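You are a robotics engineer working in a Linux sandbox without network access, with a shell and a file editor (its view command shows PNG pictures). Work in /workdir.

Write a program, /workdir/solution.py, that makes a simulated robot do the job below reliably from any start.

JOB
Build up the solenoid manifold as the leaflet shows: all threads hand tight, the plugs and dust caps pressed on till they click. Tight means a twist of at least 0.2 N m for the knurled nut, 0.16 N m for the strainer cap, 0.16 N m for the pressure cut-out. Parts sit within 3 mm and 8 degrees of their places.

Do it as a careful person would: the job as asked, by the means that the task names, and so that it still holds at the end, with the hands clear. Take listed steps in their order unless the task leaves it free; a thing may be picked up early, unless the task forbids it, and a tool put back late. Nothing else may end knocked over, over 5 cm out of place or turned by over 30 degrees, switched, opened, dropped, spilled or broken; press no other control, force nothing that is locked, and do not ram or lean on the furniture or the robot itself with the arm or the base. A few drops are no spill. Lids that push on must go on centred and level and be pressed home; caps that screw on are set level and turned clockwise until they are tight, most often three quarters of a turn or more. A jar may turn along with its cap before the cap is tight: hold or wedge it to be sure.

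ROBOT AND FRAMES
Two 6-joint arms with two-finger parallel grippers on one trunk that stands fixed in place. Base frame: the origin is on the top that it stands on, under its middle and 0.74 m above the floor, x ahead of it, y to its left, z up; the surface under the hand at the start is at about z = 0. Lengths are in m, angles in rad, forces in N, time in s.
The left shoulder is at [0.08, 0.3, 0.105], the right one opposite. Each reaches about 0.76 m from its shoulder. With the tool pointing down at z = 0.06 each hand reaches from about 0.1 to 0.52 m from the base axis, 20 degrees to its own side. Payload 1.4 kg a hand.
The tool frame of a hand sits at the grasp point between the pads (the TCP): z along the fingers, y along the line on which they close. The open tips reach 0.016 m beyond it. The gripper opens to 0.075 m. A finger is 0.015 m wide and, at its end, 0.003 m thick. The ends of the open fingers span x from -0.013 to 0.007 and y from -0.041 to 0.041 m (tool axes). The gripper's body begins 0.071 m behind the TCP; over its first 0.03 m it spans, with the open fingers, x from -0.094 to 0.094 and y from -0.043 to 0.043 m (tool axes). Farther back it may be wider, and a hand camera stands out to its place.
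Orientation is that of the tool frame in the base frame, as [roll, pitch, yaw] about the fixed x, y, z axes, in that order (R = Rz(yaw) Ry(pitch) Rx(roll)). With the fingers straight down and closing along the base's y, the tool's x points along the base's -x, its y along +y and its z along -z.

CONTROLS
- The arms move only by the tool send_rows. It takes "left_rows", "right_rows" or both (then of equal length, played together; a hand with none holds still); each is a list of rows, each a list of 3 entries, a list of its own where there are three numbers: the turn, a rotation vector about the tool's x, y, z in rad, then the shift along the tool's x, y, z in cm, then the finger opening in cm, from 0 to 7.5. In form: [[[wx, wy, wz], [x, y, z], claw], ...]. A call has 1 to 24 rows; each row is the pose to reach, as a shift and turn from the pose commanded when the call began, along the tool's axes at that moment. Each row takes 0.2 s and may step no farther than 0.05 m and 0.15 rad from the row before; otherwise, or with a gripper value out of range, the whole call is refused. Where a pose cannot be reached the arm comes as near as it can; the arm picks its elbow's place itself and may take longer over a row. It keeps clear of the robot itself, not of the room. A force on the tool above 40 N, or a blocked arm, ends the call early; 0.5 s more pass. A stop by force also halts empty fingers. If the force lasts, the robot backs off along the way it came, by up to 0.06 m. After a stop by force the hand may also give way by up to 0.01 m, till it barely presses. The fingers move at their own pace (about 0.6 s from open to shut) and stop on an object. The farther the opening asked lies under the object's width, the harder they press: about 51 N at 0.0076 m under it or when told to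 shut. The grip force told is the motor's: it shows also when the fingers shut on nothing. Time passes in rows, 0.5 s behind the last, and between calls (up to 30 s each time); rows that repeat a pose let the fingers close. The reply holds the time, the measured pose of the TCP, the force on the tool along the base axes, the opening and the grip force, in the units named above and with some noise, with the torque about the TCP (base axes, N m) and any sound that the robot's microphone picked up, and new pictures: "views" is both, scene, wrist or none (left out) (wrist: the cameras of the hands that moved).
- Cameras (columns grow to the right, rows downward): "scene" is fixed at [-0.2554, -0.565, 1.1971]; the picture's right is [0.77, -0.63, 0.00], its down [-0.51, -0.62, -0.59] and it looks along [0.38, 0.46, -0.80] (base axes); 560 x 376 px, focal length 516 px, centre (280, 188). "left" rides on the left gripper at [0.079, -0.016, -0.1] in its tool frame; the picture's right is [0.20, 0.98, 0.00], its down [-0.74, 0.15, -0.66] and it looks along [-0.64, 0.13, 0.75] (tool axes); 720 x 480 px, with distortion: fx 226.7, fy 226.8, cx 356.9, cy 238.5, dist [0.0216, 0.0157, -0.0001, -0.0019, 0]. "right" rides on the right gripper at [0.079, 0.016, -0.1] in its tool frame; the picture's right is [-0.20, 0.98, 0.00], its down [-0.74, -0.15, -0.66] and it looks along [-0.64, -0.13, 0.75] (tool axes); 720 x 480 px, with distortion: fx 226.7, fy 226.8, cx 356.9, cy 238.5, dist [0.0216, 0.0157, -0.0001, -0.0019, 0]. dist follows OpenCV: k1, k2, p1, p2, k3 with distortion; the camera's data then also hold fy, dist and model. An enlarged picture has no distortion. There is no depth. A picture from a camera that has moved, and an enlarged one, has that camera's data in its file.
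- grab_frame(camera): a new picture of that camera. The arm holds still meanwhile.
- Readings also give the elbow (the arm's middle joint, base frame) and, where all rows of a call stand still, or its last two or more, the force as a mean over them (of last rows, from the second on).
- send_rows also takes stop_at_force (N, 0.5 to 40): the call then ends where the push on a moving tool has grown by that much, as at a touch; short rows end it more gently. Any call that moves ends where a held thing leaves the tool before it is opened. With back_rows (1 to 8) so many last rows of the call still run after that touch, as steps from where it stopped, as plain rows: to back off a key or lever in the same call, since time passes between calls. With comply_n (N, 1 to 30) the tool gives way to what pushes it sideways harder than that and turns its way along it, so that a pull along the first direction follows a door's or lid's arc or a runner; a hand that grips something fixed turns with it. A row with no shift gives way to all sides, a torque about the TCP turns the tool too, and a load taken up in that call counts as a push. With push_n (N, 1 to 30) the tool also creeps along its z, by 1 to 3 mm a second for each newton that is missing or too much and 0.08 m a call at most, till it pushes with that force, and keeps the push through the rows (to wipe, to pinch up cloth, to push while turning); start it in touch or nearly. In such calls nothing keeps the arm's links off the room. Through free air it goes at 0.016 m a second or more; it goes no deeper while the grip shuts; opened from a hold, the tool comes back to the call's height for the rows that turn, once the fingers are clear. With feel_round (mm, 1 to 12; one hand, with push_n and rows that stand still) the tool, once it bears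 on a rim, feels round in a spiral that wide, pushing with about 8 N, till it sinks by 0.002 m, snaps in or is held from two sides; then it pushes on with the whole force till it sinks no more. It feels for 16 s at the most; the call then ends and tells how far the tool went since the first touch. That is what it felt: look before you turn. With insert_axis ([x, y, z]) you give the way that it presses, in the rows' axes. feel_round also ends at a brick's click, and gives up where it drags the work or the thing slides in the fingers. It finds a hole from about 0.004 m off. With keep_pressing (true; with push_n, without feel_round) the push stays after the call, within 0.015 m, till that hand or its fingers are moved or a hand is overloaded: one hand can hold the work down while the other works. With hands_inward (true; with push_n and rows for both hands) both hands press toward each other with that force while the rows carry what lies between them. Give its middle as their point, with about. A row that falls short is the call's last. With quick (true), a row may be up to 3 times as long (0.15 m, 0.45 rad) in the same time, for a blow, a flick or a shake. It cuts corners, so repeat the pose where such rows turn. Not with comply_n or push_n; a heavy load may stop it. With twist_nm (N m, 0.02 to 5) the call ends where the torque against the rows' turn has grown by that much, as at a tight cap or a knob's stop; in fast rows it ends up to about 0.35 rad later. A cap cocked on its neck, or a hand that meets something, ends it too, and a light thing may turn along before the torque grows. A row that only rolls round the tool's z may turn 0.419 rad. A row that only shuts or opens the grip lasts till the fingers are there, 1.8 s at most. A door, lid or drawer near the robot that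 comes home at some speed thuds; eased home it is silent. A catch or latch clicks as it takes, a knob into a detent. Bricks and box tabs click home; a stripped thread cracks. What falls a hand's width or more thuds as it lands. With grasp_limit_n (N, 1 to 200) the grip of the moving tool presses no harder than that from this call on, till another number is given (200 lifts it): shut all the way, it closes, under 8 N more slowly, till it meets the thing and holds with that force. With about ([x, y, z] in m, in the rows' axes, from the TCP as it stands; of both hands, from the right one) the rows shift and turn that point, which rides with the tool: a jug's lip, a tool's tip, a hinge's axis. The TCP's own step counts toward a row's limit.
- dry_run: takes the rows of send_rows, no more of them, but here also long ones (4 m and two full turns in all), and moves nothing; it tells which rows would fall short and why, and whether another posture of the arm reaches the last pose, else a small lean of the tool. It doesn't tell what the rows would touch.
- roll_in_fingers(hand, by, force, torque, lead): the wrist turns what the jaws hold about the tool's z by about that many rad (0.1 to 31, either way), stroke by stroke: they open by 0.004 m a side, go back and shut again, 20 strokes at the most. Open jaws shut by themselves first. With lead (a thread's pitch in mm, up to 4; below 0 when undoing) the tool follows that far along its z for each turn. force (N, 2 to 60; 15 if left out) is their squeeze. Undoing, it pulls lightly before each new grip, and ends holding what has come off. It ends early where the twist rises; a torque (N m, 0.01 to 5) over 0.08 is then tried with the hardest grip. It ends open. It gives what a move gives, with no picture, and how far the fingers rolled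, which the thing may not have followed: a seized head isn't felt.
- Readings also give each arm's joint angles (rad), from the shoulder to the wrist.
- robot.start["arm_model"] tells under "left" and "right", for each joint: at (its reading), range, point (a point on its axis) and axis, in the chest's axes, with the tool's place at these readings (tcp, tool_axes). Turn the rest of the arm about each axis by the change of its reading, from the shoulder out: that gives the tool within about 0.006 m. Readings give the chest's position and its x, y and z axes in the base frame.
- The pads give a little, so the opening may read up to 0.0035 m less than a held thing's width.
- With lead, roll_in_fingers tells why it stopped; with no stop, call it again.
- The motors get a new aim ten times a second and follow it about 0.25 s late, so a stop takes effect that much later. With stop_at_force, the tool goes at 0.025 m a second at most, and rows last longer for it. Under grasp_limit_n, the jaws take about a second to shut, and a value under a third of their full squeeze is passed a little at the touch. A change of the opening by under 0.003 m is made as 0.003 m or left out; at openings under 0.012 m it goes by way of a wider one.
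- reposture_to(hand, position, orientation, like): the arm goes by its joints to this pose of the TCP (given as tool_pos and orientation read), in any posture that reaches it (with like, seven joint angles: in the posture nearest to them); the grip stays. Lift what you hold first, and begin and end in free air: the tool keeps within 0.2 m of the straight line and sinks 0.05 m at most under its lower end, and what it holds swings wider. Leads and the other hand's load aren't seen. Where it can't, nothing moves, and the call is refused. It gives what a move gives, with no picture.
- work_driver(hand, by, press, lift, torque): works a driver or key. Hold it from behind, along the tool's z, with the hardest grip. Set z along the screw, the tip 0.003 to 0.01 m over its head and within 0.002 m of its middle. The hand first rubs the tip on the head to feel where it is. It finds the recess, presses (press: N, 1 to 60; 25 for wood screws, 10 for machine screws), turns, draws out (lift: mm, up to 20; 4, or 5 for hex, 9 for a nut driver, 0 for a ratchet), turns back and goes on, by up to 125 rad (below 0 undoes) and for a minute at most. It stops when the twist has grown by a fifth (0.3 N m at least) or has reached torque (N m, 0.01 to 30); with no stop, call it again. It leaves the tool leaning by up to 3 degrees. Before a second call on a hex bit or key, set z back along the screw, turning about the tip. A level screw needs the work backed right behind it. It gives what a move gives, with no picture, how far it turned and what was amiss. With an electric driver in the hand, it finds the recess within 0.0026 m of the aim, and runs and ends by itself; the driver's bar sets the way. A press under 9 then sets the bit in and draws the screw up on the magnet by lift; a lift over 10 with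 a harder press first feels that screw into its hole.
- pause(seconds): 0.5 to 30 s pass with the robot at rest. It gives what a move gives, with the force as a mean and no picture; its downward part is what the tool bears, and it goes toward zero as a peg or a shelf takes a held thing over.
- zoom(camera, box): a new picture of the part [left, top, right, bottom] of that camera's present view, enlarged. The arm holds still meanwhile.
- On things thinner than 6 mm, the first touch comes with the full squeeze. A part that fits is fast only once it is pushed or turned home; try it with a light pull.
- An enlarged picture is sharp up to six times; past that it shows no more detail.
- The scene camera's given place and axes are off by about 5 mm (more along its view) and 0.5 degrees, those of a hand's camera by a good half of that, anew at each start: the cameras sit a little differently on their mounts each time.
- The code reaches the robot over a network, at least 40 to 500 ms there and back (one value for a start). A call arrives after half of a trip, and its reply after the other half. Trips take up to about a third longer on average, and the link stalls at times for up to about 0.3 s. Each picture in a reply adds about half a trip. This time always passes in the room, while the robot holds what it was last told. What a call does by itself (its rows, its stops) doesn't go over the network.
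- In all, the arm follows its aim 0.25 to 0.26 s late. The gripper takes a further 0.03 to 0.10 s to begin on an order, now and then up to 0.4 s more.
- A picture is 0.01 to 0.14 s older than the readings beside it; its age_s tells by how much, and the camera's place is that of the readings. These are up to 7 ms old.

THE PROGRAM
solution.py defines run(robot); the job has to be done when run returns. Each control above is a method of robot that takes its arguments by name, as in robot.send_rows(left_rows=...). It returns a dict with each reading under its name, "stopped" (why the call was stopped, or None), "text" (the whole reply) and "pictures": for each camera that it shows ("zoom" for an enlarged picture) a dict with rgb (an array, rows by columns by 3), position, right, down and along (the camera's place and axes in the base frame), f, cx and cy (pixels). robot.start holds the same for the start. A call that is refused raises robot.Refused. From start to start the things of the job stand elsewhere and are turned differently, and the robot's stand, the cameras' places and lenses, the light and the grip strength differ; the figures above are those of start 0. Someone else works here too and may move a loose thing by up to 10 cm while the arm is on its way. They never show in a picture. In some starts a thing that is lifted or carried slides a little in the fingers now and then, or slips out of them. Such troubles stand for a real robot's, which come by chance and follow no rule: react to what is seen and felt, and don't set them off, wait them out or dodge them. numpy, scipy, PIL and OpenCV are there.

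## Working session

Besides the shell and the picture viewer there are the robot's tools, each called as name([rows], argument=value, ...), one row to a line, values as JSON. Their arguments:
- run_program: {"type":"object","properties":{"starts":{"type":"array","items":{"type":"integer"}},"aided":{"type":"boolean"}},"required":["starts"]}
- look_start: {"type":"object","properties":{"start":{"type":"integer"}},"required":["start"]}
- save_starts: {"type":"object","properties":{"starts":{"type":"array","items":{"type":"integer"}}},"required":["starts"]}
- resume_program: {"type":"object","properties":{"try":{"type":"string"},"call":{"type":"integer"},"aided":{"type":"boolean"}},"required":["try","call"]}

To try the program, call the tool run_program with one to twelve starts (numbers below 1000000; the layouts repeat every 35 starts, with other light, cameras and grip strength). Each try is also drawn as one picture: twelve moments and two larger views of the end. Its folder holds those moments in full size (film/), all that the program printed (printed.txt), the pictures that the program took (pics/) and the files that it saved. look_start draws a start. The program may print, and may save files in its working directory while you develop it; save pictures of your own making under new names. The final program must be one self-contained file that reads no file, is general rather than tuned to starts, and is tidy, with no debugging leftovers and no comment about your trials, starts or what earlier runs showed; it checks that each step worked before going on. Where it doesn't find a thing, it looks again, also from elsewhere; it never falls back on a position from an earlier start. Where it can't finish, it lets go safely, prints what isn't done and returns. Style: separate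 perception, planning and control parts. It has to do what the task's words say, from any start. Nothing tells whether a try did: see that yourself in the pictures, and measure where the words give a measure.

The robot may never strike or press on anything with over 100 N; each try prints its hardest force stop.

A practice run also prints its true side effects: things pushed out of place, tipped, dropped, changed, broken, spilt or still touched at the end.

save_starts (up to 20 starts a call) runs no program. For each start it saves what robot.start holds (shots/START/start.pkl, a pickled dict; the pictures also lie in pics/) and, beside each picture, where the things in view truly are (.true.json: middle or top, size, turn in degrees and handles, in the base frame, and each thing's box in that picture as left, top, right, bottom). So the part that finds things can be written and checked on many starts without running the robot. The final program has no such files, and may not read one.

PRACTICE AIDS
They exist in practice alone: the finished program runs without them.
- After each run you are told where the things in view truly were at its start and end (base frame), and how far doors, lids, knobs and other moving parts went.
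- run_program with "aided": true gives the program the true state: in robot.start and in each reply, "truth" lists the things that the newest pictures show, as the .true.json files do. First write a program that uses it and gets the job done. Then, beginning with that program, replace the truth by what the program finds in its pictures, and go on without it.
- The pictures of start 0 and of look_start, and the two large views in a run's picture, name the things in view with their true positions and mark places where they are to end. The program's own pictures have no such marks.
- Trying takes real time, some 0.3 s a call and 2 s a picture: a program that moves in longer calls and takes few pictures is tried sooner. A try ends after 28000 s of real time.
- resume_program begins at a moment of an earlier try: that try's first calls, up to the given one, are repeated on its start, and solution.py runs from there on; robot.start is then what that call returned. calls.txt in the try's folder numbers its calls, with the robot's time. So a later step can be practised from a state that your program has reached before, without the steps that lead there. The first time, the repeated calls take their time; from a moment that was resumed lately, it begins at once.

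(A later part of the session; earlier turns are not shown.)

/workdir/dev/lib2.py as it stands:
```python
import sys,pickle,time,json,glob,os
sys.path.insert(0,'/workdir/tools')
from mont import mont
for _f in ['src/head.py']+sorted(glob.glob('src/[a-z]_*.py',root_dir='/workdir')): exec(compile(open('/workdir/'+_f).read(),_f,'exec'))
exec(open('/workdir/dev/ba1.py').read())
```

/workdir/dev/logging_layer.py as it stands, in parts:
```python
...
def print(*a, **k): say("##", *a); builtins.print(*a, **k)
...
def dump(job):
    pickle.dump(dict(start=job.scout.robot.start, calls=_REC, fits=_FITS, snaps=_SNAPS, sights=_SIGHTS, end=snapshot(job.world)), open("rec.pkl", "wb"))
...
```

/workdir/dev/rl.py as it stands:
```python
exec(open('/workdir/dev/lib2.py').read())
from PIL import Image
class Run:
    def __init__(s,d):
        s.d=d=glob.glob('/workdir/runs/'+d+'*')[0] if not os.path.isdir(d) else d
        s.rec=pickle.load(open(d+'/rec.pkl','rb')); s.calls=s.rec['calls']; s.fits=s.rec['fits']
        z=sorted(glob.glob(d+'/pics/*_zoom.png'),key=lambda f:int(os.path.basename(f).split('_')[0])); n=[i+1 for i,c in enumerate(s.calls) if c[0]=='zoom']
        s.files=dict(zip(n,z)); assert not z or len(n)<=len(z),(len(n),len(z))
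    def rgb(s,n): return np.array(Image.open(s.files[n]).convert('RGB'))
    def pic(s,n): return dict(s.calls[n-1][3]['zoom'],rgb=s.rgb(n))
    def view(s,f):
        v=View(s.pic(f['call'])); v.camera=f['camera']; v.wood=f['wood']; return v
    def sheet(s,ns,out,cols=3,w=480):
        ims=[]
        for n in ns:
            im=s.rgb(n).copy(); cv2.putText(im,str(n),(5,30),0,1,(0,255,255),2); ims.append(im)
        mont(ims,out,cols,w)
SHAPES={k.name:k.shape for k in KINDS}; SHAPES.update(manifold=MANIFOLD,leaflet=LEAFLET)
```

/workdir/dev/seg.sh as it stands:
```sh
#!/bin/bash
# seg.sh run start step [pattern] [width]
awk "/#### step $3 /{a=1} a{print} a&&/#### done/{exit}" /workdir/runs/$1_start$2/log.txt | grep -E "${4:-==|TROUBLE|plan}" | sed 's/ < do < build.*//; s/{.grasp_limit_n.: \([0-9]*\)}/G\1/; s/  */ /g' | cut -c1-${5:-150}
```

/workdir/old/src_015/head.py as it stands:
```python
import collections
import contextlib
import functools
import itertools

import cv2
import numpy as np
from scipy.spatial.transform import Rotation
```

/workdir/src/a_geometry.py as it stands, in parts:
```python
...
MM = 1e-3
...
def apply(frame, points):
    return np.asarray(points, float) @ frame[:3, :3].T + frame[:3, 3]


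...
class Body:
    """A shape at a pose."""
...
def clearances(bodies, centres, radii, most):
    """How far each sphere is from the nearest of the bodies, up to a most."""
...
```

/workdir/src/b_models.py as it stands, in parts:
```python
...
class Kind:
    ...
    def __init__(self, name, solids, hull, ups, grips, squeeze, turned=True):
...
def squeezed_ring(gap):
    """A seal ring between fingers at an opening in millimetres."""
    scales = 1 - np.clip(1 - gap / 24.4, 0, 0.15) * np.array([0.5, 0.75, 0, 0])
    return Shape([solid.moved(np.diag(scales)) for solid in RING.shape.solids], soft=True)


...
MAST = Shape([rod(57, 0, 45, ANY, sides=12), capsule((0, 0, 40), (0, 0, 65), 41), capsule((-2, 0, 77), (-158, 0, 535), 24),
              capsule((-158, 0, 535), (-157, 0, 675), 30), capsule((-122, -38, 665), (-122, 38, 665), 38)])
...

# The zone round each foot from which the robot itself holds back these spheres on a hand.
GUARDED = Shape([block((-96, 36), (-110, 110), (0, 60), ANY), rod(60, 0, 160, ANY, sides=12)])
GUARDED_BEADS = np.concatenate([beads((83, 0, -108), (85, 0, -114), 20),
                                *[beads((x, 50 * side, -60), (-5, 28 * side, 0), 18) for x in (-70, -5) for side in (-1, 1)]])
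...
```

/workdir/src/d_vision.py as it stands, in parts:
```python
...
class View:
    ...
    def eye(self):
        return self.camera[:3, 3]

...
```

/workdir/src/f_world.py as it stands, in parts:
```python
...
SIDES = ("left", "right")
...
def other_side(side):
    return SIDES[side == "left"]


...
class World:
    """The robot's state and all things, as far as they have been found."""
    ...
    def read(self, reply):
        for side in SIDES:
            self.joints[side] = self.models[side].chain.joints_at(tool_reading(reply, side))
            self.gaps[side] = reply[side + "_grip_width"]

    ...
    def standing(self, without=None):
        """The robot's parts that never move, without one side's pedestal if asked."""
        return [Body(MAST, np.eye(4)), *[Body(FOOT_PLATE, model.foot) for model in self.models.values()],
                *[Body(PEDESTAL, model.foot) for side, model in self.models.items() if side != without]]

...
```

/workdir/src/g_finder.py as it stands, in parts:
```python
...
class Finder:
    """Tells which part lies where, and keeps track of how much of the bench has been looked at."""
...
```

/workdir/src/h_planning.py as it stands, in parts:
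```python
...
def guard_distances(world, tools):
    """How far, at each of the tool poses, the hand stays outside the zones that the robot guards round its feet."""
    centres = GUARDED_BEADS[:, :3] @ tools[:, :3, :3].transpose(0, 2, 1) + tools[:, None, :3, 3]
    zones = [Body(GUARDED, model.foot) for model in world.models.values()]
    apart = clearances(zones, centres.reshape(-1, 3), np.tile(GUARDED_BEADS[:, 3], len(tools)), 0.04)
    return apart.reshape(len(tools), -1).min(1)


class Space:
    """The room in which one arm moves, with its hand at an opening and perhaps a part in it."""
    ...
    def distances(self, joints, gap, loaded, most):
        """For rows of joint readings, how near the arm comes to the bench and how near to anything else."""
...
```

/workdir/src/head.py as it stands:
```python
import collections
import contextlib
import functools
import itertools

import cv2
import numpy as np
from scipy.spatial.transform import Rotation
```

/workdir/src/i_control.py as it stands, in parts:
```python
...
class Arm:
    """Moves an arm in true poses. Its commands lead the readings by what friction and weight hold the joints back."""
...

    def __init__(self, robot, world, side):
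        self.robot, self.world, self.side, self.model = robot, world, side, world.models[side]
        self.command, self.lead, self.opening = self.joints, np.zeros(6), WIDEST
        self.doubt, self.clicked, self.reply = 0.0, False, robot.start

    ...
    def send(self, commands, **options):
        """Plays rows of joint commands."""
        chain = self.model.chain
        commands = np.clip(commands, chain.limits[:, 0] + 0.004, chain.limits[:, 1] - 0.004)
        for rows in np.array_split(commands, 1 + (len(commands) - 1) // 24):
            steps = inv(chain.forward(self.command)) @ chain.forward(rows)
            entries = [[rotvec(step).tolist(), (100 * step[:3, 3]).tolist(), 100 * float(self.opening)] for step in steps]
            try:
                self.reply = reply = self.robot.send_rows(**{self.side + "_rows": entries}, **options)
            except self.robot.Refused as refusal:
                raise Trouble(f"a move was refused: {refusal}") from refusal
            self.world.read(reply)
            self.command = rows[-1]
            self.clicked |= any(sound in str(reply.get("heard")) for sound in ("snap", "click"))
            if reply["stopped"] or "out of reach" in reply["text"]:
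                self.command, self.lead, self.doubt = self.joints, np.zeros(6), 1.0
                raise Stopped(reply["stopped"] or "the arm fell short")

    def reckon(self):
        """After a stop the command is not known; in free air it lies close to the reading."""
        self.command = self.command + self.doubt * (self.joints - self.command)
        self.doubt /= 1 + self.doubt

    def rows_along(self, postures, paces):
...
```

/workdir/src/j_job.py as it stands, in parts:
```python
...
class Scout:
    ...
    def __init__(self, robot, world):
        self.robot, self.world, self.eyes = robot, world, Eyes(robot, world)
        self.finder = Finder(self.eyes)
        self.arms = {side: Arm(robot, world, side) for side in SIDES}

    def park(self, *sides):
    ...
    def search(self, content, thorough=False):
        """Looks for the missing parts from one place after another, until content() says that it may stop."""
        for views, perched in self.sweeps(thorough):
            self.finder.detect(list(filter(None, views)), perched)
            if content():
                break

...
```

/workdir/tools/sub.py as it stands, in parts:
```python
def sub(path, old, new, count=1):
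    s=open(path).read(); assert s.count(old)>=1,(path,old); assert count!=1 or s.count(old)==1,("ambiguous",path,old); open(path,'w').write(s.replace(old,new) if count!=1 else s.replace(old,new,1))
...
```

```bash
cd /workdir && awk '/#### step 14 /{a=1} a{print} /#### step 16/{exit}' runs/038_start124/log.txt | head -150 | grep -vE "fit |zoom|cand" | sed 's/ < do < build.*//; s/{.grasp_limit_n.: \([0-9]*\)}/G\1/; s/  */ /g' | sed 's/gap.*T \[[^]]*\]//' | cut -c1-330 | head -100
```

```text
#### step 14 knurled nut 1800s
 plan knurled nut cpu 0.2 l(0.080 -0.023) t0 o9 c1.7 | l(0.335 0.180) t0 o4 c1.2 s2.7
== inspect knurled nut [ 80.1 -22.6 8. ] 1800s
[883 1805s] send l 16 G50  
 arrive [ 2. -10. 6. 1. 4. -4.] cpu 0.3
 plan knurled nut cpu 0.1 l(0.080 -0.028) t0 o5 c1.3 | l(0.335 0.180) t0 o4 c1.3 s2.7
== grasp knurled nut [ 79.8 -28.4 8. ] 1805s
[885 1808s] send l 5 G50  
 arrive [ 1. -0. 4. -2. -4. -5.] cpu 0.0
[887 1810s] send l 5  left hand out of reach, approached as far as the arm can: row 2 (row 2: the arm would meet the robot's body; short by 0.004 m and 0.0 rad)
!! TROUBLE the arm fell short < send < follow < glide < settle < grasp < bring
 plan knurled nut cpu 0.1 l(0.080 -0.028) t0 o5 c1.1 | l(0.335 0.180) t0 o4 c1.3 s2.7
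== inspect knurled nut [ 79.6 -28.5 8. ] 1810s
[888 1812s] send l 4 G50  
 arrive [ 2. 3. 9. -10. 10. 8.] cpu 0.0
 plan knurled nut cpu 0.1 l(0.081 -0.028) t0 o9 c1.2 | l(0.335 0.180) t0 o4 c1.3 s2.7
== grasp knurled nut [ 80.6 -27.8 8. ] 1812s
[890 1814s] send l 4 G50  
 arrive [ -7. 12. -13. 13. -11. -11.] cpu 0.0
[892 1816s] send l 6  left hand out of reach, approached as far as the arm can: row 3 (row 3: the arm would meet the robot's body; short by 0.005 m and 0.0 rad)
!! TROUBLE the arm fell short < send < follow < glide < settle < grasp < bring
 plan knurled nut cpu 0.4 l(0.080 -0.027) t0 o5 c2.0 | l(0.335 0.180) t0 o4 c1.3 s2.7
== inspect knurled nut [ 80.4 -27.4 8. ] 1816s
[893 1821s] send l 18 G50  left hand out of reach, approached as far as the arm can: row 14 (row 14: the arm would meet the robot's body; short by 0.003 m and 0.035 rad)
!! TROUBLE the arm fell short < send < travel < look_with < inspect < bring
[894 1823s] send l 7 G50  
 arrive [10. 1. -4. 16. 10. -7.] cpu 0.0
 plan knurled nut cpu 0.3 l(0.080 -0.026) t0 o3 c2.0 | l(0.335 0.180) t0 o4 c1.3 s2.7
== grasp knurled nut [ 80.1 -26.1 8. ] 1823s
[896 1827s] send l 10 G50  
 arrive [ -7. 6. -14. 4. -9. 11.] cpu 0.0
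[898 1828s] send l 6  left hand out of reach, approached as far as the arm can: row 2 (row 2: the arm would meet the robot's body; short by 0.005 m and 0.0 rad)
!! TROUBLE the arm fell short < send < follow < glide < settle < grasp < bring
 plan knurled nut cpu 0.4 l(0.080 -0.025) t0 o3 c1.9 | l(0.335 0.180) t0 o4 c1.3 s2.7
== inspect knurled nut [ 79.9 -25.3 8. ] 1828s
[899 1831s] send l 5 G50  
 arrive [ -1. 8. 15. -13. -3. -5.] cpu 0.0
 plan knurled nut cpu 0.4 l(0.081 -0.025) t0 o3 c2.0 | l(0.335 0.180) t0 o4 c1.3 s2.7
== grasp knurled nut [ 80.6 -25.2 8. ] 1831s
[901 1834s] send l 3 G50  
 arrive [-2. -9. -1. 7. -2. -8.] cpu 0.0
[903 1836s] send l 6  left hand out of reach, approached as far as the arm can: row 4 (row 4: the arm would meet the robot's body; short by 0.007 m and 0.0 rad)
!! TROUBLE the arm fell short < send < follow < glide < settle < grasp < bring
 plan knurled nut cpu 0.4 l(0.082 -0.025) t7 o9 c1.1 | l(0.334 0.181) t7 o4 c2.6 s1.0
== inspect knurled nut [ 80.2 -25.1 8. ] 1836s
[904 1838s] send l 15 G50  left hand out of reach, approached as far as the arm can: row 1 (row 1: the arm would meet the robot's body; short by 0.008 m and 0.087 rad)
!! TROUBLE the arm fell short < send < travel < look_with < inspect < bring
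[905 1839s] send l 12 G50  left hand out of reach, approached as far as the arm can: row 1 (row 1: the arm would meet the robot's body; short by 0.005 m and 0.122 rad)
!! TROUBLE the arm fell short < send < travel < look_with < inspect < bring
[906 1840s] send l 14 G50  left hand out of reach, approached as far as the arm can: row 1 (row 1: the arm would meet the robot's body; short by 0.007 m and 0.105 rad)
!! TROUBLE the arm fell short < send < travel < look_with < inspect < bring
[907 1842s] send l 17 G50  left hand out of reach, approached as far as the arm can: row 5 (row 5: the arm would meet the robot's body; short by 0.003 m and 0.052 rad)
!! TROUBLE the arm fell short < send < travel < look_with < inspect < bring
[908 1848s] send l 23  
 arrive [-21. 3. -11. 6. -9. -9.] cpu 0.2
[909 1851s] send r 14 G50  
 arrive [-14. 34. -22. 0. 6. -21.] cpu 0.0
 plan knurled nut cpu 0.5 l(0.084 -0.027) t0 o5 c2.2 | l(0.335 0.180) t0 o4 c1.3 s2.7
== grasp knurled nut [ 83.7 -27. 8. ] 1851s
[911 1857s] send r 15  
 arrive [ 23. 18. -11. 7. 2. 22.] cpu 0.0
[912 1862s] send l 24 G50  left hand out of reach, approached as far as the arm can: row 23 (row 23: the arm would meet the robot's body; short by 0.007 m and 0.017 rad)
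!! TROUBLE the arm fell short < send < travel < grasp < bring
 plan knurled nut cpu 0.3 l(0.084 -0.027) t0 o5 c1.5 | l(0.335 0.180) t0 o4 c1.3 s2.7
== inspect knurled nut [ 83.7 -27. 8. ] 1862s
[913 1864s] send l 3 G50  
 arrive [ 0. 8. 10. -6. -5. -0.] cpu 0.0
 plan knurled nut cpu 0.4 l(0.082 -0.026) t0 o3 c2.0 | l(0.335 0.180) t0 o4 c1.3 s2.7
== grasp knurled nut [ 81.8 -26.2 8. ] 1864s
[915 1867s] send l 3 G50  left hand out of reach, approached as far as the arm can: row 2 (row 2: the arm would meet the robot's body; short by 0.006 m and 0.0 rad)
!! TROUBLE the arm fell short < send < travel < grasp < bring
 plan knurled nut cpu 0.4 l(0.083 -0.026) t7 o9 c0.9 | l(0.334 0.181) t7 o4 c2.6 s1.0
== inspect knurled nut [ 81.8 -26.2 8. ] 1867s
[916 1869s] send l 6 G50  
 arrive [ 2. -9. 3. -1. 7. 3.] cpu 0.0
 plan knurled nut cpu 0.3 l(0.082 -0.026) t7 o9 c0.8 | l(0.334 0.181) t7 o4 c2.6 s1.0
== grasp knurled nut [ 80.7 -26.2 8. ] 1869s
[918 1872s] send l 5 G50  
 arrive [-4. 2. 4. 2. -7. 3.] cpu 0.0
[920 1875s] send l 5  
 miss 0.2 -1.6 0.8 -0.2 0.2 -0.1
[921 1876s] send l 3  
 miss -0.1 -0.3 -0.6 0.1 0.2 -0.0
[923 1878s] send l 3  
 miss 0.0 0.1 -0.7 0.1 0.2 -0.0
[924 1880s] send l 4  
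 miss 0.7 0.3 0.4 -0.1 -0.3 -0.1
[925 1881s] send l 4  
 miss 0.3 0.8 0.3 0.1 -0.2 -0.0
[926 1882s] send l 3  
 miss 0.2 0.4 -0.8 0.2 -0.2 -0.1
[927 1884s] send l 1 G25  
[928 1886s] send l 6  
 miss 0.3 0.6 -6.5 0.6 0.3 0.1
[929 1887s] send l 1 G25  
 plan knurled nut cpu 0.1 l(0.335 0.178) t7 o4 c2.6 s1.0
== carry knurled nut [ 80.7 -25. 46.4] 1887s
[930 1892s] send l 17  
 arrive [ 5. 9. 6. -14. -6. -3.] cpu 0.2
== fit_on knurled nut [336.4 174.2 126.3] 1892s
```

```bash
cd /workdir && awk '/#### step 14 /{exit} {print}' runs/038_start124/log.txt | awk '/^\[.*send r/{s=$0; r=1} /^\[.*send l/{r=0} /arrive/&&r{print substr(s,1,24), $0} /TROUBLE/&&r{print substr(s,1,24), substr($0,1,90)} /#### step/{print}' | sed 's/  */ /g; s/cpu.*//' | tail -50; sed -n 1,40p dev/selfcol.py
```

```text
[2 7s] send r 11 gap 75 arrive [ 5. 4. -4. 3. 2. 5.] 
[12 32s] send r 21 {'gra arrive [ -3. -15. 18. -5. 3. -5.] 
[14 38s] send r 21 {'gra arrive [ -2. 0. -12. 11. -3. 8.] 
[16 44s] send r 22 gap arrive [ 1. 5. 1. -8. -0. 0.] 
[86 124s] send r 13 {'gr arrive [-3. -1. -5. 2. 5. -5.] 
#### step 1 mesh strainer 124s
[89 129s] send r 14 gap arrive [-0. -1. 13. 3. -7. -1.] 
#### step 2 red dust cap 170s
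#### step 3 blue dust cap 232s
[157 240s] send r 12 {'g arrive [-4. -4. -7. 1. 4. -1.] 
[159 242s] send r 3 {'gr arrive [ 5. -7. 0. 5. 3. 2.] 
[170 261s] send r 13 ga arrive [-2. -3. -5. 1. -3. 4.] 
#### step 4 strainer cap 289s
[192 298s] send r 16 ga arrive [ 3. 1. 6. -7. 3. -3.] 
#### step 5 pressure cut-out 468s
[267 480s] send r 20 {'g arrive [-6. -4. 6. -4. -0. -1.] 
[269 485s] send r 3 {'gr arrive [ 5. 5. 7. -3. 2. -6.] 
[282 509s] send r 17 ga arrive [ 8. -4. 21. -9. 6. -5.] 
[290 528s] send r 18 ga arrive [12. 7. 1. -6. 9. 10.] 
#### step 6 seal ring 719s
#### step 7 seal ring 877s
#### step 8 seal ring 964s
#### step 9 blue coil 1016s
#### step 10 green coil 1069s
#### step 11 red coil 1121s
#### step 12 knurled nut 1237s
[675 1262s] send r 19 {' arrive [-4. 4. 1. -4. 6. -6.] 
[688 1284s] send r 9 ga arrive [ -9. 12. -10. 4. 5. -4.] 
[696 1299s] send r 18 g arrive [17. 16. -6. -5. 7. 16.] 
#### step 13 knurled nut 1551s
def run(robot):
    job = Job(robot); w = job.world; side = "right"; m = w.models[side]; chain = m.chain
    now = tool_reading(robot.start, side); rng = np.random.default_rng(1); out = []
    while len(out) < 260:
        r, tilt, roll = rng.uniform(0.06, 0.17), rng.uniform(-20, 45), rng.uniform(-115, 115) * (rng.random() < 0.7)
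        T = pose((chain.base[0] + r, chain.base[1], rng.uniform(0.025, 0.07)), rot(roll * DEG * Z) @ rot(tilt * DEG * Y) @ TOOL_DOWN)
        J, room = chain.inverse(T)
        if room[0] < 0.03: continue
        step = inv(now) @ T
        try: text = robot.dry_run(right_rows=[[rotvec(step).tolist(), (100 * step[:3, 3]).tolist(), 4.0]])["text"]
        except robot.Refused as e: text = "REFUSED " + str(e)
        out.append((r, tilt, roll, T, J[0], text))
    pickle.dump((robot.start, out), open("selfcol.pkl", "wb"))
```

```bash
cd /workdir && cat > dev/idle_drift.py <<'E'
import sys
exec(open('/workdir/dev/rl.py').read())
R=Run(sys.argv[1]); last={}
for n,(name,kw,r,_) in enumerate(R.calls,1):
    if name!='send_rows': continue
    for side in SIDES:
        p=np.array(r[side+'_tool_pos'])
        if side+'_rows' not in kw and side in last and np.linalg.norm(p-last[side])>0.0004: print(n,'idle',side,((p-last[side])*1000).round(1),(r['stopped'] or '')[:200])
        last[side]=p
    if r['stopped']: print(n,'STOP',r['stopped'][:220])
E
python3 dev/idle_drift.py 038_start124 | head -40
```

```text
258 STOP stopped in row 9 (left hand): the torque grew by the amount asked; the commanded pose is now the measured one
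363 STOP stopped in row 21 (left hand): the torque grew by the amount asked; the commanded pose is now the measured one
783 idle right [0.4 0.1 0. ] stopped in row 20 (left hand): the torque grew by the amount asked; the commanded pose is now the measured one
783 STOP stopped in row 20 (left hand): the torque grew by the amount asked; the commanded pose is now the measured one
875 STOP stopped in row 21 (left hand): the torque grew by the amount asked; the commanded pose is now the measured one
1019 idle right [ 0.4  0.3 -0.1] stopped in row 16 (left hand): the torque grew by the amount asked; the commanded pose is now the measured one
1019 STOP stopped in row 16 (left hand): the torque grew by the amount asked; the commanded pose is now the measured one
```

```bash
cd /workdir && grep -nE "^\[(26[7-9]|27[0-9]|28[0-9]|290|67[5-9]|68[0-9]|69[0-6]) " -A1 runs/038_start124/log.txt | grep -vE "^--|zoom" | sed 's/{.grasp_limit_n.: \([0-9]*\)}/G\1/; s/  */ /g; s/^[0-9]*[:-]//' | cut -c1-200 | paste -sd' ' | sed 's/ \[\([0-9]* [0-9]*s\)\]/\n[\1]/g' | cut -c1-220
```

```text
[267 480s] send r 20 G50 gap 75.1 g 0.1 F [0.9, -0.7, 0.8] T [0.0, -0.01, -0.04]   arrive [-6. -4. 6. -4. -0. -1.] cpu 0.1
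[269 485s] send r 3 G50 gap 44.0 g 0.2 F [1.4, 2.7, -0.1] T [-0.02, 0.03, 0.03]   arrive [ 5. 5. 7. -3. 2. -6.] cpu 0.0
[271 487s] send r 4 gap 44.0 g 0.0 F [0.0, 0.6, 0.7] T [-0.03, 0.01, 0.01]   miss -2.3 -0.3 -1.1 0.2 -0.0 0.5
[272 489s] send r 3 gap 44.0 g 0.1 F [-0.7, -1.8, -0.9] T [0.0, -0.02, 0.0]   miss -0.3 -2.5 -2.5 -0.5 0.2 0.1
[273 490s] send r 3 gap 44.0 g 0.1 F [0.0, -0.4, -0.3] T [0.02, 0.0, 0.02]   miss 0.8 -0.6 -1.1 -0.2 0.1 -0.1
[275 492s] send r 3 gap 44.0 g 0.0 F [-0.7, 0.0, -1.2] T [0.03, -0.03, 0.01]   miss 0.4 1.0 -0.1 0.1 -0.1 -0.1
[276 494s] send r 6 gap 44.0 g 0.1 F [-0.7, 0.8, 1.3] T [-0.02, -0.02, 0.01]   miss 0.8 2.2 4.5 0.6 -0.2 -0.2
[277 496s] send r 4 gap 44.0 g 0.1 F [0.0, 0.0, 1.1] T [-0.02, 0.03, 0.02]   miss -0.9 0.5 -0.8 0.1 0.0 -0.0
[278 497s] send r 3 gap 44.0 g 0.0 F [-0.2, -0.9, 1.0] T [-0.04, 0.01, -0.05]   miss -0.5 0.3 0.9 -0.0 0.1 -0.1
[279 499s] send r 1 G25 gap 25.4 g 22.5 F [1.7, -0.9, 1.0] T [0.0, 0.05, -0.03] 
[280 501s] send r 6 gap 25.4 g 22.4 F [-0.9, -0.5, -1.0] T [0.0, 0.01, 0.04]   miss 0.0 -1.9 -6.4 -0.7 0.4 0.1
[281 502s] send r 1 G25 gap 25.4 g 21.3 F [-0.2, 0.5, -1.4] T [0.0, -0.05, -0.02]   plan pressure cut-out cpu 2.9 r(0.346 0.008) t0 o9 c0.5 | l(0.340 0.011) t-44 o9 c0.9 | l(0.209 0.136) t45 o9 c1.0 | l(0.207 0.129) t0 o
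[282 509s] send r 17 gap 25.4 g 22.0 F [-3.2, -1.8, -2.2] T [-0.03, -0.03, 0.02]   arrive [ 8. -4. 21. -9. 6. -5.] cpu 0.1
[284 512s] send r 8 gap 25.4 g 22.3 F [0.1, -0.4, -0.2] T [-0.02, 0.04, 0.03]   miss -2.4 0.2 -0.2 -0.0 -0.0 0.5
[285 514s] send r 3 gap 25.4 g 22.1 F [-2.3, -1.3, -0.9] T [0.0, 0.04, 0.01]   miss -1.9 -0.7 -3.7 -0.3 0.2 0.2
[286 515s] send r 4 gap 25.4 g 21.6 F [-1.8, -0.9, -0.7] T [-0.01, -0.01, -0.01]   miss 0.7 -0.7 -1.8 -0.1 0.1 0.1
[287 517s] send r 5 gap 25.4 g 22.1 F [-0.9, 0.4, 0.0] T [0.0, 0.04, 0.04]   miss 1.9 1.3 4.6 0.2 -0.2 -0.3
[288 518s] send r 1 gap 44.3 g 0.1 F [0.0, 0.4, 0.4] T [-0.04, -0.02, 0.02] 
[289 520s] send r 6 gap 44.3 g 0.0 F [-1.0, -0.4, -0.8] T [0.01, 0.0, 0.01]   miss 0.2 -0.5 -1.3 0.0 -0.1 -0.3
[290 528s] send r 18 gap 44.3 g 0.1 F [0.4, -1.7, 1.7] T [0.01, 0.01, 0.0]   arrive [12. 7. 1. -6. 9. 10.] cpu 0.1
[675 1262s] send r 19 G50 gap 44.3 g 0.0 F [-4.2, -1.6, -0.8] T [-0.03, -0.04, 0.04]   arrive [-4. 4. 1. -4. 6. -6.] cpu 0.1
[677 1265s] send r 6 gap 44.3 g 0.1 F [2.1, 0.0, 0.7] T [-0.02, -0.01, -0.03]   miss 3.2 -2.6 -2.1 -0.1 0.1 -0.2
[678 1266s] send r 4 gap 44.3 g 0.0 F [2.4, 1.1, 0.0] T [-0.05, 0.01, 0.02]   miss -0.4 0.1 -4.9 -0.3 0.4 0.2
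[679 1268s] send r 4 gap 44.3 g 0.0 F [1.4, -0.2, -0.6] T [-0.04, -0.02, 0.0]   miss -1.3 0.9 -2.7 -0.1 0.5 0.1
[681 1270s] send r 3 gap 44.3 g 0.0 F [3.2, 0.7, 0.4] T [0.0, 0.01, 0.02]   miss -0.8 0.4 -1.1 0.4 0.0 0.1
[682 1272s] send r 4 gap 44.3 g 0.1 F [0.5, 0.6, 0.4] T [0.03, 0.03, 0.01]   miss 1.4 1.2 8.7 0.2 -0.6 0.0
[683 1273s] send r 5 gap 44.3 g 0.1 F [-1.9, -1.6, -0.3] T [0.02, -0.02, 0.0]   miss -0.6 -0.8 -2.7 -0.0 0.2 -0.0
[684 1275s] send r 3 gap 44.3 g 0.1 F [-2.9, -0.8, -0.1] T [0.01, -0.03, 0.01]   miss -0.3 -0.3 -0.9 -0.1 0.2 -0.1
[685 1276s] send r 1 G25 gap 27.0 g 23.0 F [-3.9, -2.0, 0.2] T [-0.04, 0.04, 0.01] 
[686 1278s] send r 6 gap 27.0 g 22.3 F [-1.3, -0.5, -1.6] T [-0.01, -0.02, 0.01]   miss -1.0 0.2 -7.4 -0.2 0.9 0.0
[687 1280s] send r 1 G25 gap 27.0 g 23.2 F [-1.1, -0.3, -2.1] T [-0.01, 0.01, 0.0]   plan knurled nut cpu 1.4 r(0.356 -0.000) t14 o9 c0.6 | l(0.353 0.004) t-7 o9 c0.3 | l(0.361 0.320) t-7 o4 c1.4 s2.7
[688 1284s] send r 9 gap 27.0 g 23.3 F [1.8, 0.1, 0.4] T [-0.04, 0.04, 0.01]   arrive [ -9. 12. -10. 4. 5. -4.] cpu 0.1
[690 1286s] send r 8 gap 27.0 g 22.3 F [-0.1, 0.4, 0.6] T [-0.02, 0.01, -0.01]   miss 3.1 -1.8 -1.6 -0.5 -0.2 -0.2
[691 1288s] send r 4 gap 27.0 g 23.0 F [0.0, 0.2, -0.1] T [-0.05, -0.03, 0.01]   miss 0.7 -0.7 -2.5 -0.2 0.3 -0.0
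[692 1289s] send r 3 gap 27.0 g 23.2 F [2.4, 0.2, -1.4] T [-0.02, 0.01, 0.02]   miss -0.9 -0.3 -3.3 -0.2 0.2 0.1
[693 1291s] send r 5 gap 27.0 g 22.6 F [0.8, -1.2, -0.4] T [0.0, 0.03, 0.03]   miss -0.1 0.7 3.9 0.1 -0.1 0.1
[694 1292s] send r 1 gap 45.1 g 0.0 F [3.0, 0.8, 0.1] T [-0.07, 0.02, 0.01] 
[695 1294s] send r 6 gap 45.1 g 0.0 F [-5.6, -2.5, -2.6] T [-0.01, -0.03, 0.01]   miss -0.8 0.3 -0.9 0.3 0.2 -0.1
[696 1299s] send r 18 gap 45.1 g 0.0 F [1.4, -0.2, -0.1] T [-0.04, -0.03, -0.02]   arrive [17. 16. -6. -5. 7. 16.] cpu 0.1
```

```bash
cd /workdir && cat dev/selfcol2.py; grep -h "out of reach" runs/038_start106/log.txt | cut -c1-260 | head; dev/seg.sh 038 106 3 | head -20; python3 - <<'E'
import json,glob,numpy as np
for f in sorted(glob.glob('/workdir/shots/*/pics/*scene*.true.json')):
    T=json.load(open(f)); T=T.get('things',T) if isinstance(T,dict) else T
    near=[(t['name'],np.round(t['centre'][:2],3).tolist()) for t in T if 'centre' in t and t['centre'][0]<0.14 and t['centre'][2]<0.05]
    print(f.split('/')[3],near)
E
```

```text
def run(robot):
    job = Job(robot); w = job.world; side = "right"; m = w.models[side]; chain = m.chain
    now = tool_reading(robot.start, side); rng = np.random.default_rng(int(abs(now[2,3])*1e6)); out = []
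    while len(out) < 1500:
        tilt = rng.uniform(-55, 55) * (rng.random() < 0.8)
        T = pose((rng.uniform(0.0, 0.25), rng.uniform(-0.42, 0.25), rng.uniform(0.02, 0.12)), rot(rng.uniform(0, 6.283) * Z) @ rot(tilt * DEG * Y) @ TOOL_DOWN)
        J, room = chain.inverse(T)
        if room[0] < 0.03: continue
        step = inv(now) @ T; gap = float(rng.choice([2.5, 5.5]))
        try: text = robot.dry_run(right_rows=[[rotvec(step).tolist(), (100 * step[:3, 3]).tolist(), gap]])["text"]
        except robot.Refused as e: text = "REFUSED " + str(e)
        out.append((T, J[0], gap, text))
    pickle.dump((robot.start, out), open("selfcol.pkl", "wb"))
[143 220s] send l 7 {'grasp_limit_n': 50} gap 31.3 g 0.0 F [1.2, -3.9, -0.4] T [0.04, -0.01, 0.02]  left hand out of reach, approached as far as the arm can: row 6 (row 6: the arm would meet the robot's body; short by 0.004 m and 0.017 rad)
[146 234s] send l 8 {'grasp_limit_n': 50} gap 31.3 g 0.1 F [-3.4, 10.2, -1.5] T [0.0, 0.03, 0.05]  left hand out of reach, approached as far as the arm can: row 7 (row 7: the arm would meet the robot's body; short by 0.006 m and 0.017 rad)
!! TROUBLE a pose is out of reach < joints_for < follow < glide < settle < poke < fit_on < do < build < run < <module> < _run_code < _run_module_a
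 plan blue dust cap cpu 4.9 l(0.130 -0.241) t-44 o5 c8.1 | l(0.205 -0.052) t-45 o9 c1.4 | r(0.207 -0.060) t0 o9 c0.3 | r(0.373 -0.056) t0 o4 c1.0
== inspect blue dust cap [ 124.2 -246.6 8. ] 200s
 plan blue dust cap cpu 4.5 l(0.127 -0.241) t-45 o5 c8.3 | l(0.205 -0.052) t-45 o9 c1.4 | r(0.207 -0.060) t0 o9 c0.3 | r(0.373 -0.056) t0 o4 c1.0
== grasp blue dust cap [ 121.8 -246.2 8. ] 213s
!! TROUBLE the arm fell short < send < travel < grasp < bring
 plan blue dust cap cpu 4.6 l(0.127 -0.241) t-45 o5 c8.1 | l(0.205 -0.052) t-45 o9 c1.4 | r(0.207 -0.060) t0 o9 c0.3 | r(0.373 -0.056) t0 o4 c1.0
== inspect blue dust cap [ 121.8 -246.2 8. ] 220s
 plan blue dust cap cpu 4.6 l(0.127 -0.240) t-45 o5 c8.3 | l(0.205 -0.052) t-45 o9 c1.4 | r(0.207 -0.060) t0 o9 c0.3 | r(0.373 -0.056) t0 o4 c1.0
== grasp blue dust cap [ 121.9 -245.1 8. ] 227s
!! TROUBLE the arm fell short < send < travel < grasp < bring
 plan blue dust cap cpu 5.0 l(0.126 -0.238) t-45 o5 c9.3 | l(0.205 -0.052) t-45 o9 c1.8 | r(0.207 -0.060) t0 o9 c0.3 | r(0.373 -0.056) t0 o4 c1.0
== inspect blue dust cap [ 121.9 -245.1 8. ] 234s
 plan blue dust cap cpu 5.4 l(0.126 -0.238) t-45 o5 c9.4 | l(0.205 -0.052) t-45 o9 c1.8 | r(0.207 -0.060) t0 o9 c0.3 | r(0.373 -0.056) t0 o4 c1.0
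== grasp blue dust cap [ 121.7 -244.8 8. ] 242s
 plan blue dust cap cpu 1.4 l(0.369 -0.159) t-44 o9 c0.8 | r(0.375 -0.165) t0 o9 c0.4 | r(0.373 -0.056) t0 o4 c1.0
== carry blue dust cap [ 123.6 -244.8 48.3] 262s
== set_down blue dust cap [ 375. -168.4 56.5] 268s
 plan blue dust cap cpu 0.6 r(0.375 -0.165) t0 o9 c1.1 | r(0.373 -0.056) t0 o4 c1.0
== inspect blue dust cap [ 375. -165. 8.] 276s
 plan blue dust cap cpu 0.2 r(0.373 -0.169) t0 o9 c0.6 | r(0.373 -0.056) t0 o4 c1.0
0 [('knurled nut', [0.087, 0.135])]
1 []
10 []
11 []
12 [('valve coil', [0.134, 0.488])]
13 [('knurled nut', [0.041, -0.092]), ('knurled nut', [0.126, 0.003]), ('coil plug', [0.132, -0.112])]
14 [('seal ring', [0.023, 0.143]), ('knurled nut', [0.069, -0.092])]
15 [('valve coil', [0.134, 0.466]), ('knurled nut', [0.138, 0.169]), ('dust cap', [0.117, -0.128])]
16 [('knurled nut', [0.087, -0.105])]
17 [('valve coil', [0.131, -0.032]), ('valve coil', [0.099, 0.122])]
18 [('seal ring', [0.09, -0.139]), ('dust cap', [0.079, -0.522])]
19 [('knurled nut', [0.08, -0.027])]
2 []
3 [('mesh strainer', [0.121, 0.547]), ('dust cap', [0.055, -0.087])]
4 [('valve coil', [0.072, 0.478])]
5 [('mesh strainer', [0.104, 0.594]), ('knurled nut', [0.083, -0.064]), ('dust cap', [0.104, 0.129])]
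6 [('seal ring', [0.062, 0.144])]
7 [('seal ring', [0.104, 0.0]), ('valve coil', [0.063, -0.133]), ('strainer cap', [0.11, 0.197])]
8 [('seal ring', [0.126, 0.159])]
9 [('valve coil', [0.089, 0.049]), ('strainer cap', [0.066, 0.131])]
```

```bash
cd /workdir && ls runs/*/selfcol.pkl; cat src/c_kinematics.py | sed -n 1,79p; python3 - <<'E'
import pickle,glob,collections,re
f=sorted(glob.glob('/workdir/runs/*/selfcol.pkl'))[-1]
s,out=pickle.load(open(f,'rb'))
c=collections.Counter(re.sub(r'[-0-9.]+','#',o[-1])[:260] for o in out)
for k,v in c.most_common(8): print(v,k)
E
```

```text
runs/025_start7/selfcol.pkl
runs/028_start0/selfcol.pkl
runs/028_start1/selfcol.pkl
# =====================================================================================================================
# Kinematics
# =====================================================================================================================

REAL_JOINTS = [0, 1, 3, 4, 5, 6]
UPRIGHT = np.array([0, 0, 0, 0, np.pi / 2, 0])


class Chain:
    """One arm's joints: a turntable, three parallel pitch joints, a yaw joint and a roll joint."""

    def __init__(self, model, chest):
        self.limits = np.array(model["range"])[REAL_JOINTS]
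        self.at = np.array(model["at"])[REAL_JOINTS]
        self.points = np.array(model["point"])[REAL_JOINTS] + chest
        self.axes = unit(np.array(model["axis"])[REAL_JOINTS])
        self.tool = pose(model["tcp"] + chest, Rotation.from_matrix(np.transpose(model["tool_axes"])).as_matrix())
        links = self.links(UPRIGHT[None])[0]
        self.points = np.array([apply(link, point) for link, point in zip(links, self.points)])
        self.axes = np.round([link[:3, :3] @ axis for link, axis in zip(links, self.axes)])
        self.tool = pose((links[5] @ self.tool)[:3, 3])
        self.at, self.base = UPRIGHT, self.points[0, :2]
        self.wrist = np.array([self.points[5, 0], self.base[1], self.points[4, 2]])

    def links(self, joints):
        """For each row of joint angles, how each of the six links has moved from the model's posture."""
        moved, result = np.eye(4), []
        for point, axis, angle in zip(self.points, self.axes, (joints - self.at).T):
            cross = np.cross(np.eye(3), axis)
            step = np.tile(np.eye(4), (len(joints), 1, 1))
            step[:, :3, :3] += np.sin(angle)[:, None, None] * cross + (1 - np.cos(angle))[:, None, None] * (cross @ cross)
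            step[:, :3, 3] = point - step[:, :3, :3] @ point
            moved = moved @ step
            result.append(moved)
        return np.stack(result, 1)

    def forward(self, joints):
        tools = self.links(np.atleast_2d(joints))[:, 5] @ self.tool
        return tools if np.ndim(joints) == 2 else tools[0]

    def lines(self, joints):
        """A point on each joint's axis, the axes, and the tool's pose."""
        links = self.links(joints[None])[0]
        points = np.einsum("kij,kj->ki", links[:, :3, :3], self.points) + links[:, :3, 3]
        return points, np.einsum("kij,kj->ki", links[:, :3, :3], self.axes), links[5] @ self.tool

    def jacobian(self, joints):
        points, axes, tool = self.lines(joints)
        return np.r_[np.cross(axes, tool[:3, 3] - points).T, axes.T]

    def inverse(self, tools):
        """The elbow-up joint angles for each tool pose, and the least room (rad) that they leave to any limit."""
        tools = np.reshape(tools, (-1, 4, 4))
        turn = tools[:, :3, :3]
        wrist = tools[:, :3, 3] + turn @ (self.wrist - self.tool[:3, 3]) - np.r_[self.base, 0]
        bearing = np.arctan2(wrist[:, 1], wrist[:, 0])
        local = Rotation.from_rotvec(-bearing[:, None] * Z).as_matrix() @ turn
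        pitch = np.arctan2(local[:, 0, 2], local[:, 2, 2])
        pitch = (pitch + np.pi / 2) % (2 * np.pi) - np.pi / 2
        yaw, roll = -np.arcsin(np.clip(local[:, 1, 2], -1, 1)), np.arctan2(local[:, 1, 0], local[:, 1, 1])
        flat = self.points[:, 2] + 1j * (self.points[:, 0] - self.base[0])
        upper, fore, hand = flat[2] - flat[1], flat[3] - flat[2], self.wrist[2] - flat[3].real
        span = wrist[:, 2] + 1j * np.hypot(wrist[:, 0], wrist[:, 1]) - hand * np.exp(1j * pitch) - flat[1]
        cosine = (abs(span) ** 2 - abs(upper) ** 2 - abs(fore) ** 2) / (2 * abs(upper) * abs(fore))
        bend = np.arccos(np.clip(cosine, -1, 1))
        elbow = bend - np.angle(fore / upper)
        shoulder = np.angle(span / (upper + fore * np.exp(1j * elbow)))
        joints = UPRIGHT + np.c_[bearing, shoulder, elbow, pitch - shoulder - elbow, yaw, roll] * self.axes.sum(1)
        return joints, np.minimum(self.room(joints), np.where(cosine < 1, bend - 0.35, -1))

    def room(self, joints):
        return np.minimum(joints - self.limits[:, 0], self.limits[:, 1] - joints).min(-1)

    def joints_at(self, tool):
        return self.inverse(tool)[0][0]


def tool_reading(reply, side):
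    return pose(reply[side + "_tool_pos"], Rotation.from_euler("xyz", reply[side + "_orientation"]).as_matrix())
811 every row is in reach
332 right hand would fall short: row # (row #: the arm would meet the robot's body; short by # m and # rad; no clear posture reaches the last pose from here)
199 right hand would fall short: row # (row #: the arm would meet the robot's body; short by # m and # rad; no clear posture reaches the last pose from here; it does with the tool turned by [#, #, #] rad about the base axes)
43 right hand would fall short: row # (row #: the arm would meet the robot's body; short by # m and # rad; another posture of the arm reaches the last pose)
42 right hand would fall short: row # (row #: joint # at its end (# is at the shoulder); short by # m and # rad; another posture of the arm reaches the last pose)
29 right hand would fall short: row # (row #: joint # at its end (# is at the shoulder); short by # m and # rad; no clear posture reaches the last pose from here)
25 right hand would fall short: row # (row #: joint # at its end (# is at the shoulder); short by # m and # rad; no clear posture reaches the last pose from here; it does with the tool turned by [#, #, #] rad about the base axes)
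9 right hand would fall short: row # (row #: the arm would meet the other arm; short by # m and # rad; no clear posture reaches the last pose from here; it does with the tool turned by [#, #, #] rad about the base axes)
```

```bash
cd /workdir && cat dev/lib2.py; cat > dev/guard_eval.py <<'E'
exec(open('/workdir/dev/mk.py').read())
import sys
D=[]
for f in sys.argv[1:]:
    s,out=pickle.load(open(f,'rb')); w=World(s)
    for o in out:
        T,J,gap,text=o[:4]; side=o[4] if len(o)>4 else 'right'
        ok='every row' in text or 'another posture' in text
        bad="robot's body" in text and 'no clear posture' in text
        if ok or bad: D.append((w,side,T,J,gap,bad))
rows=[]
for w,side,T,J,gap,bad in D:
    sp=Space(w,side,gap/100); sp.obstacles=w.standing(side)
    ap=sp.distances(J[None],gap/100,False,0.05)[1][0]
    g=guard_distances(w,T[None])[0]
    c=apply(T,GUARDED_BEADS[:,:3]); m=clearances([Body(MAST,np.eye(4))],c,GUARDED_BEADS[:,3],0.1).min()
    rows.append((bad,ap,g,m,*T[:3,3]))
A=np.array(rows); pickle.dump([(d[1],d[2],d[3],d[4],d[5],r[1],r[2]) for d,r in zip(D,rows)],open('/workdir/dev/guard.pkl','wb'))
free=(A[:,1]>0)&(A[:,2]>0)
print(len(A),'model-free',free.sum(),'of them bad',A[free,0].sum())
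near=free&(np.hypot(A[:,4],A[:,5])<0.17)
for lo,hi in zip([-50,-10,0,10,20,30,40,60],[-10,0,10,20,30,40,60,200]):
    k=near&(A[:,3]>lo*MM)&(A[:,3]<=hi*MM); print('mast bead dist',lo,hi,k.sum(),int(A[k,0].sum()))
E
python3 dev/guard_eval.py runs/028_start*/selfcol.pkl
```

```text
import sys,pickle,time,json,glob,os
sys.path.insert(0,'/workdir/tools')
from mont import mont
for _f in ['src/head.py']+sorted(glob.glob('src/[a-z]_*.py',root_dir='/workdir')): exec(compile(open('/workdir/'+_f).read(),_f,'exec'))
exec(open('/workdir/dev/ba1.py').read())
2869 model-free 1652 of them bad 24.0
mast bead dist -50 -10 11 10
mast bead dist -10 0 30 8
mast bead dist 0 10 63 1
mast bead dist 10 20 71 0
mast bead dist 20 30 75 0
mast bead dist 30 40 78 0
mast bead dist 40 60 98 0
mast bead dist 60 200 81 0
```

```bash
cd /workdir && cat tools/sub.py && python3 - <<'E'
import sys; sys.path.insert(0,'tools')
from sub import *
sub('src/h_planning.py','''outside the zones that the robot guards round its feet."""''','''outside the zones that the robot guards round its body."""''')
sub('src/h_planning.py','''    zones = [Body(GUARDED, model.foot) for model in world.models.values()]''','''    zones = [Body(MAST, np.eye(4)), *[Body(GUARDED, model.foot) for model in world.models.values()]]''')
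sub('src/b_models.py','''# The zone round each foot from which the robot itself holds back these spheres on a hand.''','''# The zone round each foot from which, as from the mast, the robot itself holds back these spheres on a hand.''')
sub('src/b_models.py','''np.array([0.5, 0.75, 0, 0])''','''np.array([0.35, 0.7, 0.35, 0])''')
sub('src/i_control.py','''    def __init__(self, robot, world, side):
        self.robot, self.world, self.side, self.model = robot, world, side, world.models[side]
''','''    def __init__(self, robot, world, side, arms):
        self.robot, self.world, self.side, self.arms, self.model = robot, world, side, arms, world.models[side]
''')
sub('src/i_control.py','''            self.world.read(reply)
            self.command = rows[-1]
''','''            if reply["stopped"]:  # A stop also sets the idle arm's command to where that arm was.
                idle = self.arms[other_side(self.side)]
                idle.command, idle.doubt = idle.joints, 0.0
            self.world.read(reply)
            self.command = rows[-1]
''')
sub('src/i_control.py','''        self.command = self.command + self.doubt * (self.joints - self.command)
        self.doubt /= 1 + self.doubt
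''','''        lag = self.joints - self.command
        share = max(self.doubt, 0.5 * (np.abs(lag).max() > self.MOST_LEAD))
        self.command, self.doubt = self.command + share * lag, share / (1 + share)
''')
sub('src/j_job.py','''        self.finder = Finder(self.eyes)
        self.arms = {side: Arm(robot, world, side) for side in SIDES}
''','''        self.finder, self.arms = Finder(self.eyes), {}
        self.arms.update({side: Arm(robot, world, side, self.arms) for side in SIDES})
''')
E
cat dev/ring_sq.py | head -40; grep -h "arrive" runs/038_start*/log.txt | python3 -c "
import sys,re,numpy as np
A=np.array([[float(x) for x in re.search(r'\[(.*)\]',l).group(1).split()] for l in sys.stdin]); m=np.abs(A).max(1); print(len(m),np.percentile(m,[50,90,97,99]),(m>25).mean())"
```

```text
def sub(path, old, new, count=1):
    s=open(path).read(); assert s.count(old)>=1,(path,old); assert count!=1 or s.count(old)==1,("ambiguous",path,old); open(path,'w').write(s.replace(old,new) if count!=1 else s.replace(old,new,1))
def between(path, a, b, new):
    s=open(path).read(); i=s.index(a); j=s.index(b,i) if b else len(s); open(path,'w').write(s[:i]+new+s[j:])
import sys
exec(open('/workdir/dev/mk.py').read())
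@functools.lru_cache(999)
def sq(sx,sy): return Shape([s.moved(np.diag([sx,sy,sx,1.])) for s in RING.shape.solids])
rows=[]
for d in ('037_start40','037_start72','037_start43','033_start17','033_start10','033_start19'):
    R=Run('/workdir/runs/'+d); done=set()
    for f in R.fits:
        if f['shape']=='seal ring' and f['frame'][2,3]>0.107 and f['quality']>0.45 and f['call'] not in done and any(t[1]==f['name'] for t in f['things']):
            done.add(f['call'])
            T=R.calls[f['call']-1][2]['truth']; T=T['things'] if isinstance(T,dict) else T
            T=[t for t in T if 'ring' in t['name'] and t['centre'][2]>0.108]
            if not T: continue
            w,v=view_from(R,f); gap=f['gaps'][f['name']]/MM; tool=w.origin(f['name']).frame; ih=inv(tool)@f['frame']
            spread=turning(tool)@grip_spread(ih,4*MM,8*DEG)@turning(tool).T+spread_of(0.5*MM,0.5*DEG)
            others=[o for o in w.bodies() if o.shape is not RING.shape]; row=[gap]; e=round(1-gap/24.4,3)
            for kx,ky in ((0,0),(-0.25,0.5),(-0.25,0.65),(-0.35,0.7),(-0.45,0.75),(-0.45,0.9)):
                r=fit(v,Body(sq(1+kx*e,1-ky*e),f['frame']),others,spread,6); r=fit(v,Body(sq(1+kx*e,1-ky*e),r.frame),others,spread,6)
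                row+=[r.quality,(apply(r.frame,4*MM*Z)[2]-T[0]['centre'][2])/MM]
            rows.append(row)
rows=np.array(rows); np.set_printoptions(precision=2,suppress=True,linewidth=200)
for lo,hi in ((20,22),(22,22.8),(22.8,23.4),(23.4,25)):
    m=(rows[:,0]>lo)&(rows[:,0]<=hi); print(lo,hi,m.sum(),'q',rows[m,1::2].mean(0),'dz',rows[m,2::2].mean(0),'sd',rows[m,2::2].std(0))
1675 [ 9. 17. 34. 53.] 0.04835820895522388
```

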